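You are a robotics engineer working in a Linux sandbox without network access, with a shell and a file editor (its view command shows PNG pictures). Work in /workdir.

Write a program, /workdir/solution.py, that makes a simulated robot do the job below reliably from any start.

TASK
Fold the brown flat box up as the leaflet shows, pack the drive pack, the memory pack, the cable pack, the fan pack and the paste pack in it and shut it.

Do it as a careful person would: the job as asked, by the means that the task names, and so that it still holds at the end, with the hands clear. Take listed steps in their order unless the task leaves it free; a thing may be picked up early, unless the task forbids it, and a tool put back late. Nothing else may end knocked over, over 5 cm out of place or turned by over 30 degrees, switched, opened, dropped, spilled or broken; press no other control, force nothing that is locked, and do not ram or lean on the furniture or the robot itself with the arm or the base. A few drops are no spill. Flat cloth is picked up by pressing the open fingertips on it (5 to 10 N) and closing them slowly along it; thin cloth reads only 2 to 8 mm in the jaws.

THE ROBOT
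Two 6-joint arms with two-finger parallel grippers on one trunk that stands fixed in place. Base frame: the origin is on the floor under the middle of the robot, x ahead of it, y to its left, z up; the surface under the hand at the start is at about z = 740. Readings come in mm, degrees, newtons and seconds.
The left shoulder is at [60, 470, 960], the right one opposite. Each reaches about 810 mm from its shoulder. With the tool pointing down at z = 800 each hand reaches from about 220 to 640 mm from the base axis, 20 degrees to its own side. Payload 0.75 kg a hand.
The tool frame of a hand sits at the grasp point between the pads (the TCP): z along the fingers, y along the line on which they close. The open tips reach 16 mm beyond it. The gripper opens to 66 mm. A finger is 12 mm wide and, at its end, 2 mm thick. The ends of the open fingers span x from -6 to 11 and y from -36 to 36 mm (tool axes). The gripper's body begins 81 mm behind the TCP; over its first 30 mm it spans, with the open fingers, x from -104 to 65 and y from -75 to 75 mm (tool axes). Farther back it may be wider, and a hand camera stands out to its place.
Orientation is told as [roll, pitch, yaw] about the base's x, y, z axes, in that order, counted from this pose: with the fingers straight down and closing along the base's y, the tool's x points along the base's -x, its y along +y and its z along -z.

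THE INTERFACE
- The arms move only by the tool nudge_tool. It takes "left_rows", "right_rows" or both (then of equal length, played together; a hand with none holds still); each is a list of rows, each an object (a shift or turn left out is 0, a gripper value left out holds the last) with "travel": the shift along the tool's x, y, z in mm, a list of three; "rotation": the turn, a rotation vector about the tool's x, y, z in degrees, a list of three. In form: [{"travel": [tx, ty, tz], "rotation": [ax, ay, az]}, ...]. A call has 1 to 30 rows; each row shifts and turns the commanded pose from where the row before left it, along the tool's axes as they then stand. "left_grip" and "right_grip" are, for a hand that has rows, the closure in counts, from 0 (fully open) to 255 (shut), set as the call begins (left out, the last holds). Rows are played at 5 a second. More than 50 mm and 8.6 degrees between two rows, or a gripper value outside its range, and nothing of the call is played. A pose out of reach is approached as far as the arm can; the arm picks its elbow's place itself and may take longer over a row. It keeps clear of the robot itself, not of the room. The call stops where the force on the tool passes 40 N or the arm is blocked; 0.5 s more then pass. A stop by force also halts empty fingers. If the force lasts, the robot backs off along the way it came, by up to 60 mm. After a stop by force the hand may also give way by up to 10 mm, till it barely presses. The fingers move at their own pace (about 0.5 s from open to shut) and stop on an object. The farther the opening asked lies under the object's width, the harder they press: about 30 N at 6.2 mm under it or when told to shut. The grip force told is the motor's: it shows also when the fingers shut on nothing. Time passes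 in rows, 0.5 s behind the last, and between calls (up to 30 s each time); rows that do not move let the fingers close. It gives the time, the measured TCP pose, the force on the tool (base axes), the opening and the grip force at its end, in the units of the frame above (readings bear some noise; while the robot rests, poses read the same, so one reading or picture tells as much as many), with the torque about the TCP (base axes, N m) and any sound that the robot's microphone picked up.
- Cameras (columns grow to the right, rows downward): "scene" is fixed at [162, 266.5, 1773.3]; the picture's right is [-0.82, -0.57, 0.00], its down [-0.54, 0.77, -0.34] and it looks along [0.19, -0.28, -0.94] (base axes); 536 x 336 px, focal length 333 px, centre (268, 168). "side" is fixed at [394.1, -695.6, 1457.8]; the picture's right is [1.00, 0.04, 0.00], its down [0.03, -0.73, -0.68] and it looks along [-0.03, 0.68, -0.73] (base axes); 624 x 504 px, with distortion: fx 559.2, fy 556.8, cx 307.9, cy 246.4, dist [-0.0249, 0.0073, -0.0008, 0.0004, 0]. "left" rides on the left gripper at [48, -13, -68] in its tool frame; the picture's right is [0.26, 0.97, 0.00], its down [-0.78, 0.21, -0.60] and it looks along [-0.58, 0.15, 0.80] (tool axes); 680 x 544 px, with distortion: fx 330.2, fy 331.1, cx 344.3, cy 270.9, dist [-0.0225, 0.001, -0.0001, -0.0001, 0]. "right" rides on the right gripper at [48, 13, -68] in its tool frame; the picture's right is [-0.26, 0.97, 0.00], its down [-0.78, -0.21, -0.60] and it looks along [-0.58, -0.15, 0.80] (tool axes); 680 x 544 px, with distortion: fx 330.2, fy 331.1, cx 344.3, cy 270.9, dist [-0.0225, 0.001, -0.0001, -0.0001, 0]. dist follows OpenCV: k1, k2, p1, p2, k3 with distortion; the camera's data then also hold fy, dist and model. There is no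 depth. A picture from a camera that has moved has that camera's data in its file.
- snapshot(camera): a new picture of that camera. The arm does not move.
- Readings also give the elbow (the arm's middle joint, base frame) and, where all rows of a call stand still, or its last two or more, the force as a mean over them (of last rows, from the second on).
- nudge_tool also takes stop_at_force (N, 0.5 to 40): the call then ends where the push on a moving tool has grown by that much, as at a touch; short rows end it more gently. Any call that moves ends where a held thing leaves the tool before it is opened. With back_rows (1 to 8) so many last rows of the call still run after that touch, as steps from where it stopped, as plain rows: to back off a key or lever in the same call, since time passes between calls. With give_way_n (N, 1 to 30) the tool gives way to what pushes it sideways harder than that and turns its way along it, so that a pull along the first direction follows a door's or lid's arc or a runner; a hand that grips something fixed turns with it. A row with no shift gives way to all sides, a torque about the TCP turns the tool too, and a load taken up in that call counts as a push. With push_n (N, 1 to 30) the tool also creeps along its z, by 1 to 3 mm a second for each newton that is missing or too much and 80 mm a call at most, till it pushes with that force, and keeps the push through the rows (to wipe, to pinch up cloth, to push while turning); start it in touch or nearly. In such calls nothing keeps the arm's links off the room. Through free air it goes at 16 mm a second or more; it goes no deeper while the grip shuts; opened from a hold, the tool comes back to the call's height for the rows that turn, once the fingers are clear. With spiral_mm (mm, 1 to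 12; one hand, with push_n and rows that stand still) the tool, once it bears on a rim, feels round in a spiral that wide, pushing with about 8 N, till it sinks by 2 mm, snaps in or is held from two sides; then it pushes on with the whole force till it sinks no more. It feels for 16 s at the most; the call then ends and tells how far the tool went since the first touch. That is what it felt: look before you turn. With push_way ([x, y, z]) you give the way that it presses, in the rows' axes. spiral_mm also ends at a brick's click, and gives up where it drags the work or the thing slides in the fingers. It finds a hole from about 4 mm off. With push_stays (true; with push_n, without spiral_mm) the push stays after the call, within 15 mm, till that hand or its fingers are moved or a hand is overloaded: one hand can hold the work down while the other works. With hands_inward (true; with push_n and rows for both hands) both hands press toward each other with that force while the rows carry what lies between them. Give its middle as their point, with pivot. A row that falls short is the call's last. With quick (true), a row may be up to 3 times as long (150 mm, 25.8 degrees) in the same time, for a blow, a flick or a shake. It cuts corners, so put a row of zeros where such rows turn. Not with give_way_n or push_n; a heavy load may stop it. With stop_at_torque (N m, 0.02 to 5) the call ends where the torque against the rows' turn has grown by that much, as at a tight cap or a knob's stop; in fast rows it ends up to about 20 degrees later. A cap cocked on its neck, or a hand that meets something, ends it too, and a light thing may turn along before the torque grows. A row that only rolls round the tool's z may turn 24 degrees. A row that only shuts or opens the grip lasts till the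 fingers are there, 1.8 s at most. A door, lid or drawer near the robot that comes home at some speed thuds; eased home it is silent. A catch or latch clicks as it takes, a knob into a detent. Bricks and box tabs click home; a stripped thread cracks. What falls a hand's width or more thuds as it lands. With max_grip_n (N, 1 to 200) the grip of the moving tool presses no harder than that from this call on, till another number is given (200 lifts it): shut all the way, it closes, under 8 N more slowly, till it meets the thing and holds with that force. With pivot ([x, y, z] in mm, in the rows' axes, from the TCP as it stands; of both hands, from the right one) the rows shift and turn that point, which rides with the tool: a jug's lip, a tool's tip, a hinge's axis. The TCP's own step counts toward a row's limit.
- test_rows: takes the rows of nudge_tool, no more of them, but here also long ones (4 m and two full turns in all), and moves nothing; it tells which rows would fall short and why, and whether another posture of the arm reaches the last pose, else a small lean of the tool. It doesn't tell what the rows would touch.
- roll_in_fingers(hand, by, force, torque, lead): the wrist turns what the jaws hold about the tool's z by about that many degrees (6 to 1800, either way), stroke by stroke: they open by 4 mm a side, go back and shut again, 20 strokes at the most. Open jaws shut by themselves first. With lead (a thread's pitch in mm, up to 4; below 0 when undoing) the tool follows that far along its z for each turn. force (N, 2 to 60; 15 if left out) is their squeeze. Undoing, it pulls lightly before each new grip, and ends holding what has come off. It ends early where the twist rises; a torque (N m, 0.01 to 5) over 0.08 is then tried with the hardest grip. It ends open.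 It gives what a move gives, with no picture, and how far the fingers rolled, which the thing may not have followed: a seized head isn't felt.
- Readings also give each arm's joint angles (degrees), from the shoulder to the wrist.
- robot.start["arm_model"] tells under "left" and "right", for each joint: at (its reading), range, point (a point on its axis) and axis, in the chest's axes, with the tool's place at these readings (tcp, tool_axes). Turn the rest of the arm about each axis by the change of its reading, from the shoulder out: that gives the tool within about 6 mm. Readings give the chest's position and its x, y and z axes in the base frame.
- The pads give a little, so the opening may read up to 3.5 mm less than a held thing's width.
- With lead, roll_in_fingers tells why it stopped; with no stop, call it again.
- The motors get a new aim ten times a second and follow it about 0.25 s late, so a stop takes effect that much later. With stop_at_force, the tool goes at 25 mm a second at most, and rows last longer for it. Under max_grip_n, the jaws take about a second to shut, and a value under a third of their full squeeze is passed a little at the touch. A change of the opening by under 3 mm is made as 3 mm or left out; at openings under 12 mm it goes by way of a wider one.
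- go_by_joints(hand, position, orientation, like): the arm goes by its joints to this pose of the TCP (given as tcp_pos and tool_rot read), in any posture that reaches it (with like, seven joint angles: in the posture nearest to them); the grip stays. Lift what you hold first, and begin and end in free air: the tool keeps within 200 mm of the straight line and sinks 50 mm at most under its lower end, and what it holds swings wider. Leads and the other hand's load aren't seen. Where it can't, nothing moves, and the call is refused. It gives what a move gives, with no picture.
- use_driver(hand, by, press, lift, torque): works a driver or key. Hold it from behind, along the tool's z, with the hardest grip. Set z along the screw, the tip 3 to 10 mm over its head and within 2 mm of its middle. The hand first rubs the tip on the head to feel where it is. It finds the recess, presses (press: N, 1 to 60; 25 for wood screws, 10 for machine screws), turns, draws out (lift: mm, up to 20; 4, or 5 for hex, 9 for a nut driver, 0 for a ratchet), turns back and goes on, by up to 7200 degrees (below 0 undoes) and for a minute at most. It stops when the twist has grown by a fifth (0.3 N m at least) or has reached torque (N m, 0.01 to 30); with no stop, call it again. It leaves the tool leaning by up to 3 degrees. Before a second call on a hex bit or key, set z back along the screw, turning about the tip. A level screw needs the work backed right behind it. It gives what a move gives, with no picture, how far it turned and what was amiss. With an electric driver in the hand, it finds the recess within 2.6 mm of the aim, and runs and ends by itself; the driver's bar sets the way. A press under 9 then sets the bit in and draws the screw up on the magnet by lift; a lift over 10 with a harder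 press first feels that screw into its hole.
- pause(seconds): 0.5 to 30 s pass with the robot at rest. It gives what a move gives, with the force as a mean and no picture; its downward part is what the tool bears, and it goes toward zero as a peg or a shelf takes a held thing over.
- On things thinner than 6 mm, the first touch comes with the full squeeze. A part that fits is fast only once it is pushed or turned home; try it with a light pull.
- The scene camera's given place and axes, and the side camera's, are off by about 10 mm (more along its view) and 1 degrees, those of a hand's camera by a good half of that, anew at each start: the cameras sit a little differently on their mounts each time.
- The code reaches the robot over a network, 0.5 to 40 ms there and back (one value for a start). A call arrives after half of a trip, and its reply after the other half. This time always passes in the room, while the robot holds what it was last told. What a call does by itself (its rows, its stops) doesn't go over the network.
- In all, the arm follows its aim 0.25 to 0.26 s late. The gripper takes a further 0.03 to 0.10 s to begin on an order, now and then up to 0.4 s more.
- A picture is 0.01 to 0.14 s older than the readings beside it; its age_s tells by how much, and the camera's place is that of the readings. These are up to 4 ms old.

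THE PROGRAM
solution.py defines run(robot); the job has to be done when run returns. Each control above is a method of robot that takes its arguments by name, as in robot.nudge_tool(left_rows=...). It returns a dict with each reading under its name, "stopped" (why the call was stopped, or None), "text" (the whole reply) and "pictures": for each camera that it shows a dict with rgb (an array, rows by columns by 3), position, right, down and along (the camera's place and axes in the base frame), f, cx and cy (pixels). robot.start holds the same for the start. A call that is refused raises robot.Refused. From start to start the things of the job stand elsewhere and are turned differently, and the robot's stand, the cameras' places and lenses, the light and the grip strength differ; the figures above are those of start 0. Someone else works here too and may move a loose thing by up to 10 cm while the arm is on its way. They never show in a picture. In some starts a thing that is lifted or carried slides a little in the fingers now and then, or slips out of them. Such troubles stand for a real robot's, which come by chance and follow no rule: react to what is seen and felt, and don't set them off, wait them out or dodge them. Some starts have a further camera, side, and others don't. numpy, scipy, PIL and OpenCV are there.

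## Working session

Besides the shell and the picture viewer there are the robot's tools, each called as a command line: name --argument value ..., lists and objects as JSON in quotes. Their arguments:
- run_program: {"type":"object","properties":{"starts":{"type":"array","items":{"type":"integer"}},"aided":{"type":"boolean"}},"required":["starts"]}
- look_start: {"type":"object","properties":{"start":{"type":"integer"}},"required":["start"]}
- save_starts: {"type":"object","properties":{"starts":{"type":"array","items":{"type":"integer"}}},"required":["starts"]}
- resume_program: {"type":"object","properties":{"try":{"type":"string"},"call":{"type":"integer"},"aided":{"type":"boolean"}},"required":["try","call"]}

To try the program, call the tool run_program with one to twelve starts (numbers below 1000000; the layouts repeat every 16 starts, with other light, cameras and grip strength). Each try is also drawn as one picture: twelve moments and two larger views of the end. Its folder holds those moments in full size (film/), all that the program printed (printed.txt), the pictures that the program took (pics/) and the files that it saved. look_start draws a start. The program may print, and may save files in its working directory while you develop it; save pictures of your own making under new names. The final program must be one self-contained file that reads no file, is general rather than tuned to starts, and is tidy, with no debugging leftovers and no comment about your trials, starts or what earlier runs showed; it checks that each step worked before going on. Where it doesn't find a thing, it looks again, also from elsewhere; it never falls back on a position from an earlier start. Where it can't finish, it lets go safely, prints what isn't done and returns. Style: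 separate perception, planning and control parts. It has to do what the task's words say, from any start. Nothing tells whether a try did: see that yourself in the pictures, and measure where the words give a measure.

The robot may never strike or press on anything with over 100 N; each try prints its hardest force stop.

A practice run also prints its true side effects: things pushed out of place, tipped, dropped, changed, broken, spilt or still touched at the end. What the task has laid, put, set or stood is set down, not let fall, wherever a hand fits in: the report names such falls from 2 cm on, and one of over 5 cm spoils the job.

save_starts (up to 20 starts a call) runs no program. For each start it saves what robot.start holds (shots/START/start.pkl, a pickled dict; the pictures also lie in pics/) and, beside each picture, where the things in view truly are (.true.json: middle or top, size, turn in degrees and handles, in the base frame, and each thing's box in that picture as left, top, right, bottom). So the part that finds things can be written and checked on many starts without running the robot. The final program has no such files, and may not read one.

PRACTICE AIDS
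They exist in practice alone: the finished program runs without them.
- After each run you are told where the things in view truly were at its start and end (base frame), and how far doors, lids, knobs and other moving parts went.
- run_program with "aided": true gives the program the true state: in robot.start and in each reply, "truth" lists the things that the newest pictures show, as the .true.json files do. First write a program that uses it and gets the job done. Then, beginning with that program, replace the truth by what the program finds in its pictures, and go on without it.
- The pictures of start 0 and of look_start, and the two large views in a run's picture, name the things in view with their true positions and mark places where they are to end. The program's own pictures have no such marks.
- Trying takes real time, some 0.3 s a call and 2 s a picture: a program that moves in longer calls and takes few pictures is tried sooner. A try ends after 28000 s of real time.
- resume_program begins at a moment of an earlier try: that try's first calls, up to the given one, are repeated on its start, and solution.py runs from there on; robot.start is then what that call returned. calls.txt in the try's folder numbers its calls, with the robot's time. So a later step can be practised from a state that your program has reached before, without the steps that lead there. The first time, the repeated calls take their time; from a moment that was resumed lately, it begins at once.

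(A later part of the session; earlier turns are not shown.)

run_program --starts '[1,4,3]' --aided true

```text
start 1: the program ran to its end; ended at 418 s after 276 calls; force stops 1, the hardest at 40 N; side effects: none; picture: runs/054_start1/film.png
truly, at the start (base frame, mm): brown flat box middle [411.0, -69.0, 741.0], turned -12.0 degrees; drive pack middle [428.0, 339.0, 748.0], turned -74.0 degrees; brown flat box inside top [412.0, -67.0, 743.0], turned -12.0 degrees; memory pack middle [293.0, 329.0, 748.0], turned -3.0 degrees; cable pack middle [481.0, -332.0, 749.0], turned -141.0 degrees; fan pack middle [430.0, -488.0, 749.0], turned 110.0 degrees; paste pack middle [575.0, 380.0, 749.0], turned -101.0 degrees; brown flat box front wall middle [388.0, -180.0, 741.0], turned to -0.0 degrees (shut 90.0, open 0.0); brown flat box wall top middle [381.0, -209.0, 741.0], turned to -0.0 degrees (shut 90.0, open 0.0); brown flat box inner wall middle [375.0, -238.0, 741.0], turned to -0.0 degrees (shut 90.0, open 0.0); brown flat box left front ear middle [263.0, -153.0, 741.0], turned to -0.0 degrees (shut 90.0, open 0.0); brown flat box left lid wing middle [343.0, 175.0, 741.0], turned to 0.0 degrees (shut 90.0, open 0.0); brown flat box right front ear middle [513.0, -206.0, 741.0], turned to -0.0 degrees (shut 90.0, open 0.0); brown flat box left side middle [286.0, -42.0, 741.0], turned to 0.0 degrees (shut 90.0, open 0.0); brown flat box left back ear middle [309.0, 68.0, 741.0], turned to 0.0 degrees (shut 90.0, open 0.0); brown flat box right side middle [537.0, -96.0, 741.0], turned to 0.0 degrees (shut 90.0, open 0.0)
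truly, at the end (base frame, mm): brown flat box middle [419.0, -49.0, 741.0], turned 7.0 degrees; drive pack middle [420.0, 422.0, 748.0], turned -98.0 degrees; brown flat box inside top [419.0, -47.0, 743.0], turned 7.0 degrees; memory pack middle [298.0, 372.0, 748.0], turned -113.0 degrees; cable pack middle [520.0, -402.0, 749.0], turned -82.0 degrees; fan pack middle [430.0, -488.0, 749.0], turned 110.0 degrees; paste pack middle [575.0, 380.0, 749.0], turned -101.0 degrees; brown flat box inner wall middle [431.0, -148.0, 803.0], turned to 77.4 degrees (shut 90.0, open 0.0); brown flat box wall top middle [433.0, -169.0, 786.0], turned to 20.1 degrees (shut 90.0, open 0.0); brown flat box front wall middle [431.0, -152.0, 762.0], turned to 51.6 degrees (shut 90.0, open 0.0); brown flat box right front ear middle [506.0, -126.0, 772.0], turned to 84.9 degrees (shut 90.0, open 0.0); brown flat box left back ear middle [335.0, 22.0, 771.0], turned to 94.6 degrees (shut 90.0, open 0.0); brown flat box left side middle [315.0, -61.0, 768.0], turned to 82.8 degrees (shut 90.0, open 0.0); brown flat box left front ear middle [354.0, -141.0, 771.0], turned to 88.7 degrees (shut 90.0, open 0.0); brown flat box right side middle [525.0, -37.0, 768.0], turned to 80.4 degrees (shut 90.0, open 0.0); brown flat box back wall middle [406.0, 63.0, 742.0], turned to 1.5 degrees (shut 90.0, open 0.0)
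truly, parts that move: brown flat box front wall turns from 90 (shut) to 0 (open) degrees: -0 at the start, -0 to 90.7 on the way, 51.6 at the end; brown flat box wall top turns from 90 (shut) to 0 (open) degrees: -0 at the start, -0 to 43.4 on the way, 20.1 at the end; brown flat box inner wall turns from 90 (shut) to 0 (open) degrees: -0 at the start, -0 to 129.8 on the way, 77.4 at the end; brown flat box left front ear turns from 90 (shut) to 0 (open) degrees: -0 at the start, -15.9 to 153.3 on the way, 88.7 at the end; brown flat box left lid wing turns from 90 (shut) to 0 (open) degrees: 0 at the start, 0 to 0 on the way, -0 at the end; brown flat box right front ear turns from 90 (shut) to 0 (open) degrees: -0 at the start, -6.8 to 145.9 on the way, 84.9 at the end; brown flat box left side turns from 90 (shut) to 0 (open) degrees: 0 at the start, 0 to 142 on the way, 82.8 at the end; brown flat box left back ear turns from 90 (shut) to 0 (open) degrees: 0 at the start, -15.8 to 162.6 on the way, 94.6 at the end

start 4: the program ran to its end; ended at 601 s after 397 calls; force stops 1, the hardest at 40 N; side effects: none; picture: runs/054_start4/film.png
truly, at the start (base frame, mm): brown flat box middle [464.0, -95.0, 741.0], turned -5.0 degrees; drive pack middle [498.0, 401.0, 748.0], turned -138.0 degrees; brown flat box inside top [464.0, -94.0, 743.0], turned -5.0 degrees; memory pack middle [316.0, 278.0, 748.0], turned -121.0 degrees; cable pack middle [511.0, -416.0, 749.0], turned 41.0 degrees; fan pack middle [403.0, -420.0, 749.0], turned 151.0 degrees; paste pack middle [371.0, 415.0, 749.0], turned 127.0 degrees; brown flat box left front ear middle [326.0, -195.0, 741.0], turned to -0.0 degrees (shut 90.0, open 0.0); brown flat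 box left side middle [336.0, -83.0, 741.0], turned to 0.0 degrees (shut 90.0, open 0.0); brown flat box left lid wing middle [368.0, 139.0, 741.0], turned to 0.0 degrees (shut 90.0, open 0.0); brown flat box left back ear middle [347.0, 29.0, 741.0], turned to 0.0 degrees (shut 90.0, open 0.0); brown flat box front wall middle [453.0, -208.0, 741.0], turned to -0.0 degrees (shut 90.0, open 0.0); brown flat box wall top middle [450.0, -238.0, 741.0], turned to -0.0 degrees (shut 90.0, open 0.0); brown flat box inner wall middle [448.0, -267.0, 741.0], turned to -0.0 degrees (shut 90.0, open 0.0); brown flat box back wall middle [475.0, 17.0, 741.0], turned to -0.0 degrees (shut 90.0, open 0.0); brown flat box lid middle [485.0, 125.0, 741.0], turned to 0.0 degrees (shut 90.0, open 0.0)
truly, at the end (base frame, mm): brown flat box middle [421.0, -28.0, 741.0], turned 5.0 degrees; drive pack middle [498.0, 401.0, 748.0], turned -138.0 degrees; brown flat box inside top [421.0, -26.0, 743.0], turned 5.0 degrees; memory pack middle [324.0, 501.0, 748.0], turned -83.0 degrees; cable pack middle [511.0, -416.0, 749.0], turned 41.0 degrees; fan pack middle [403.0, -420.0, 749.0], turned 151.0 degrees; paste pack middle [371.0, 415.0, 749.0], turned 127.0 degrees; brown flat box left front ear middle [352.0, -119.0, 772.0], turned to 87.3 degrees (shut 90.0, open 0.0); brown flat box left back ear middle [339.0, 46.0, 772.0], turned to 94.7 degrees (shut 90.0, open 0.0); brown flat box left lid wing middle [286.0, 186.0, 743.0], turned to 0.8 degrees (shut 90.0, open 0.0); brown flat box inner wall middle [432.0, -163.0, 784.0], turned to 64.2 degrees (shut 90.0, open 0.0); brown flat box left side middle [316.0, -37.0, 768.0], turned to 82.3 degrees (shut 90.0, open 0.0);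 brown flat box lid middle [403.0, 192.0, 743.0], turned to -1.6 degrees (shut 90.0, open 0.0); brown flat box back wall middle [412.0, 85.0, 742.0], turned to 1.5 degrees (shut 90.0, open 0.0); brown flat box wall top middle [432.0, -168.0, 757.0], turned to 28.9 degrees (shut 90.0, open 0.0); brown flat box front wall middle [430.0, -140.0, 748.0], turned to 13.8 degrees (shut 90.0, open 0.0)
truly, parts that move: brown flat box left front ear turns from 90 (shut) to 0 (open) degrees: -0 at the start, -17.7 to 150.2 on the way, 87.3 at the end; brown flat box left side turns from 90 (shut) to 0 (open) degrees: 0 at the start, 0 to 141.1 on the way, 82.3 at the end; brown flat box left lid wing turns from 90 (shut) to 0 (open) degrees: 0 at the start, 0 to 0.8 on the way, 0.8 at the end; brown flat box left back ear turns from 90 (shut) to 0 (open) degrees: 0 at the start, -13.3 to 162.4 on the way, 94.7 at the end; brown flat box front wall turns from 90 (shut) to 0 (open) degrees: -0 at the start, -0 to 90.9 on the way, 13.8 at the end; brown flat box wall top turns from 90 (shut) to 0 (open) degrees: -0 at the start, -0 to 59.8 on the way, 28.9 at the end; brown flat box inner wall turns from 90 (shut) to 0 (open) degrees: -0 at the start, -0 to 123.7 on the way, 64.2 at the end; brown flat box back wall turns from 90 (shut) to 0 (open) degrees: -0 at the start, -0 to 15.1 on the way, 1.5 at the end

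start 3: the program ran to its end; ended at 734 s after 476 calls; force stops 0; side effects: none; picture: runs/054_start3/film.png
truly, at the start (base frame, mm): brown flat box middle [399.0, 32.0, 741.0], turned 180.0 degrees; drive pack middle [537.0, 287.0, 748.0], turned -121.0 degrees; brown flat box inside top [399.0, 31.0, 743.0], turned 180.0 degrees; memory pack middle [330.0, 287.0, 748.0], turned -91.0 degrees; cable pack middle [495.0, -413.0, 749.0], turned 92.0 degrees; fan pack middle [388.0, -441.0, 749.0], turned -61.0 degrees; paste pack middle [354.0, 369.0, 749.0], turned -84.0 degrees; brown flat box wall top middle [399.0, 176.0, 741.0], turned to -0.0 degrees (shut 90.0, open 0.0); brown flat box front wall middle [399.0, 146.0, 741.0], turned to -0.0 degrees (shut 90.0, open 0.0); brown flat box inner wall middle [399.0, 205.0, 741.0], turned to -0.0 degrees (shut 90.0, open 0.0); brown flat box right front ear middle [271.0, 145.0, 741.0], turned to -0.0 degrees (shut 90.0, open 0.0); brown flat box left front ear middle [527.0, 145.0, 741.0], turned to -0.0 degrees (shut 90.0, open 0.0); brown flat box right side middle [271.0, 32.0, 741.0], turned to 0.0 degrees (shut 90.0, open 0.0); brown flat box left side middle [527.0, 32.0, 741.0], turned to 0.0 degrees (shut 90.0, open 0.0); brown flat box right back ear middle [271.0, -80.0, 741.0], turned to 0.0 degrees (shut 90.0, open 0.0); brown flat box right lid wing middle [281.0, -192.0, 741.0], turned to 0.0 degrees (shut 90.0, open 0.0)
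truly, at the end (base frame, mm): brown flat box middle [413.0, 33.0, 741.0], turned 173.0 degrees; drive pack middle [523.0, 349.0, 748.0], turned -105.0 degrees; brown flat box inside top [413.0, 31.0, 743.0], turned 173.0 degrees; memory pack middle [324.0, 450.0, 748.0], turned -95.0 degrees; cable pack middle [495.0, -413.0, 749.0], turned 92.0 degrees; fan pack middle [388.0, -441.0, 749.0], turned -61.0 degrees; paste pack middle [354.0, 369.0, 749.0], turned -84.0 degrees; brown flat box right back ear middle [325.0, -37.0, 774.0], turned to 98.0 degrees (shut 90.0, open 0.0); brown flat box right front ear middle [344.0, 126.0, 774.0], turned to 86.5 degrees (shut 90.0, open 0.0); brown flat box right lid wing middle [270.0, -177.0, 745.0], turned to 0.6 degrees (shut 90.0, open 0.0); brown flat box inner wall middle [429.0, 169.0, 783.0], turned to 62.5 degrees (shut 90.0, open 0.0); brown flat box lid middle [387.0, -187.0, 744.0], turned to -1.5 degrees (shut 90.0, open 0.0); brown flat box back wall middle [399.0, -80.0, 743.0], turned to 2.1 degrees (shut 90.0, open 0.0); brown flat box right side middle [306.0, 45.0, 768.0], turned to 77.3 degrees (shut 90.0, open 0.0); brown flat box wall top middle [429.0, 172.0, 756.0], turned to 27.4 degrees (shut 90.0, open 0.0); brown flat box front wall middle [426.0, 144.0, 748.0], turned to 13.2 degrees (shut 90.0, open 0.0)
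truly, parts that move: brown flat box wall top turns from 90 (shut) to 0 (open) degrees: -0 at the start, -0 to 59.9 on the way, 27.4 at the end; brown flat box front wall turns from 90 (shut) to 0 (open) degrees: -0 at the start, -0.1 to 90.5 on the way, 13.2 at the end; brown flat box inner wall turns from 90 (shut) to 0 (open) degrees: -0 at the start, -0 to 122 on the way, 62.5 at the end; brown flat box right front ear turns from 90 (shut) to 0 (open) degrees: -0 at the start, -0 to 149.1 on the way, 86.5 at the end; brown flat box left front ear turns from 90 (shut) to 0 (open) degrees: -0 at the start, -8.9 to 146.6 on the way, 85 at the end; brown flat box right side turns from 90 (shut) to 0 (open) degrees: 0 at the start, 0 to 133.4 on the way, 77.3 at the end; brown flat box left side turns from 90 (shut) to 0 (open) degrees: 0 at the start, 0 to 139 on the way, 81.2 at the end; brown flat box right back ear turns from 90 (shut) to 0 (open) degrees: 0 at the start, -1.5 to 167.9 on the way, 98 at the end
```

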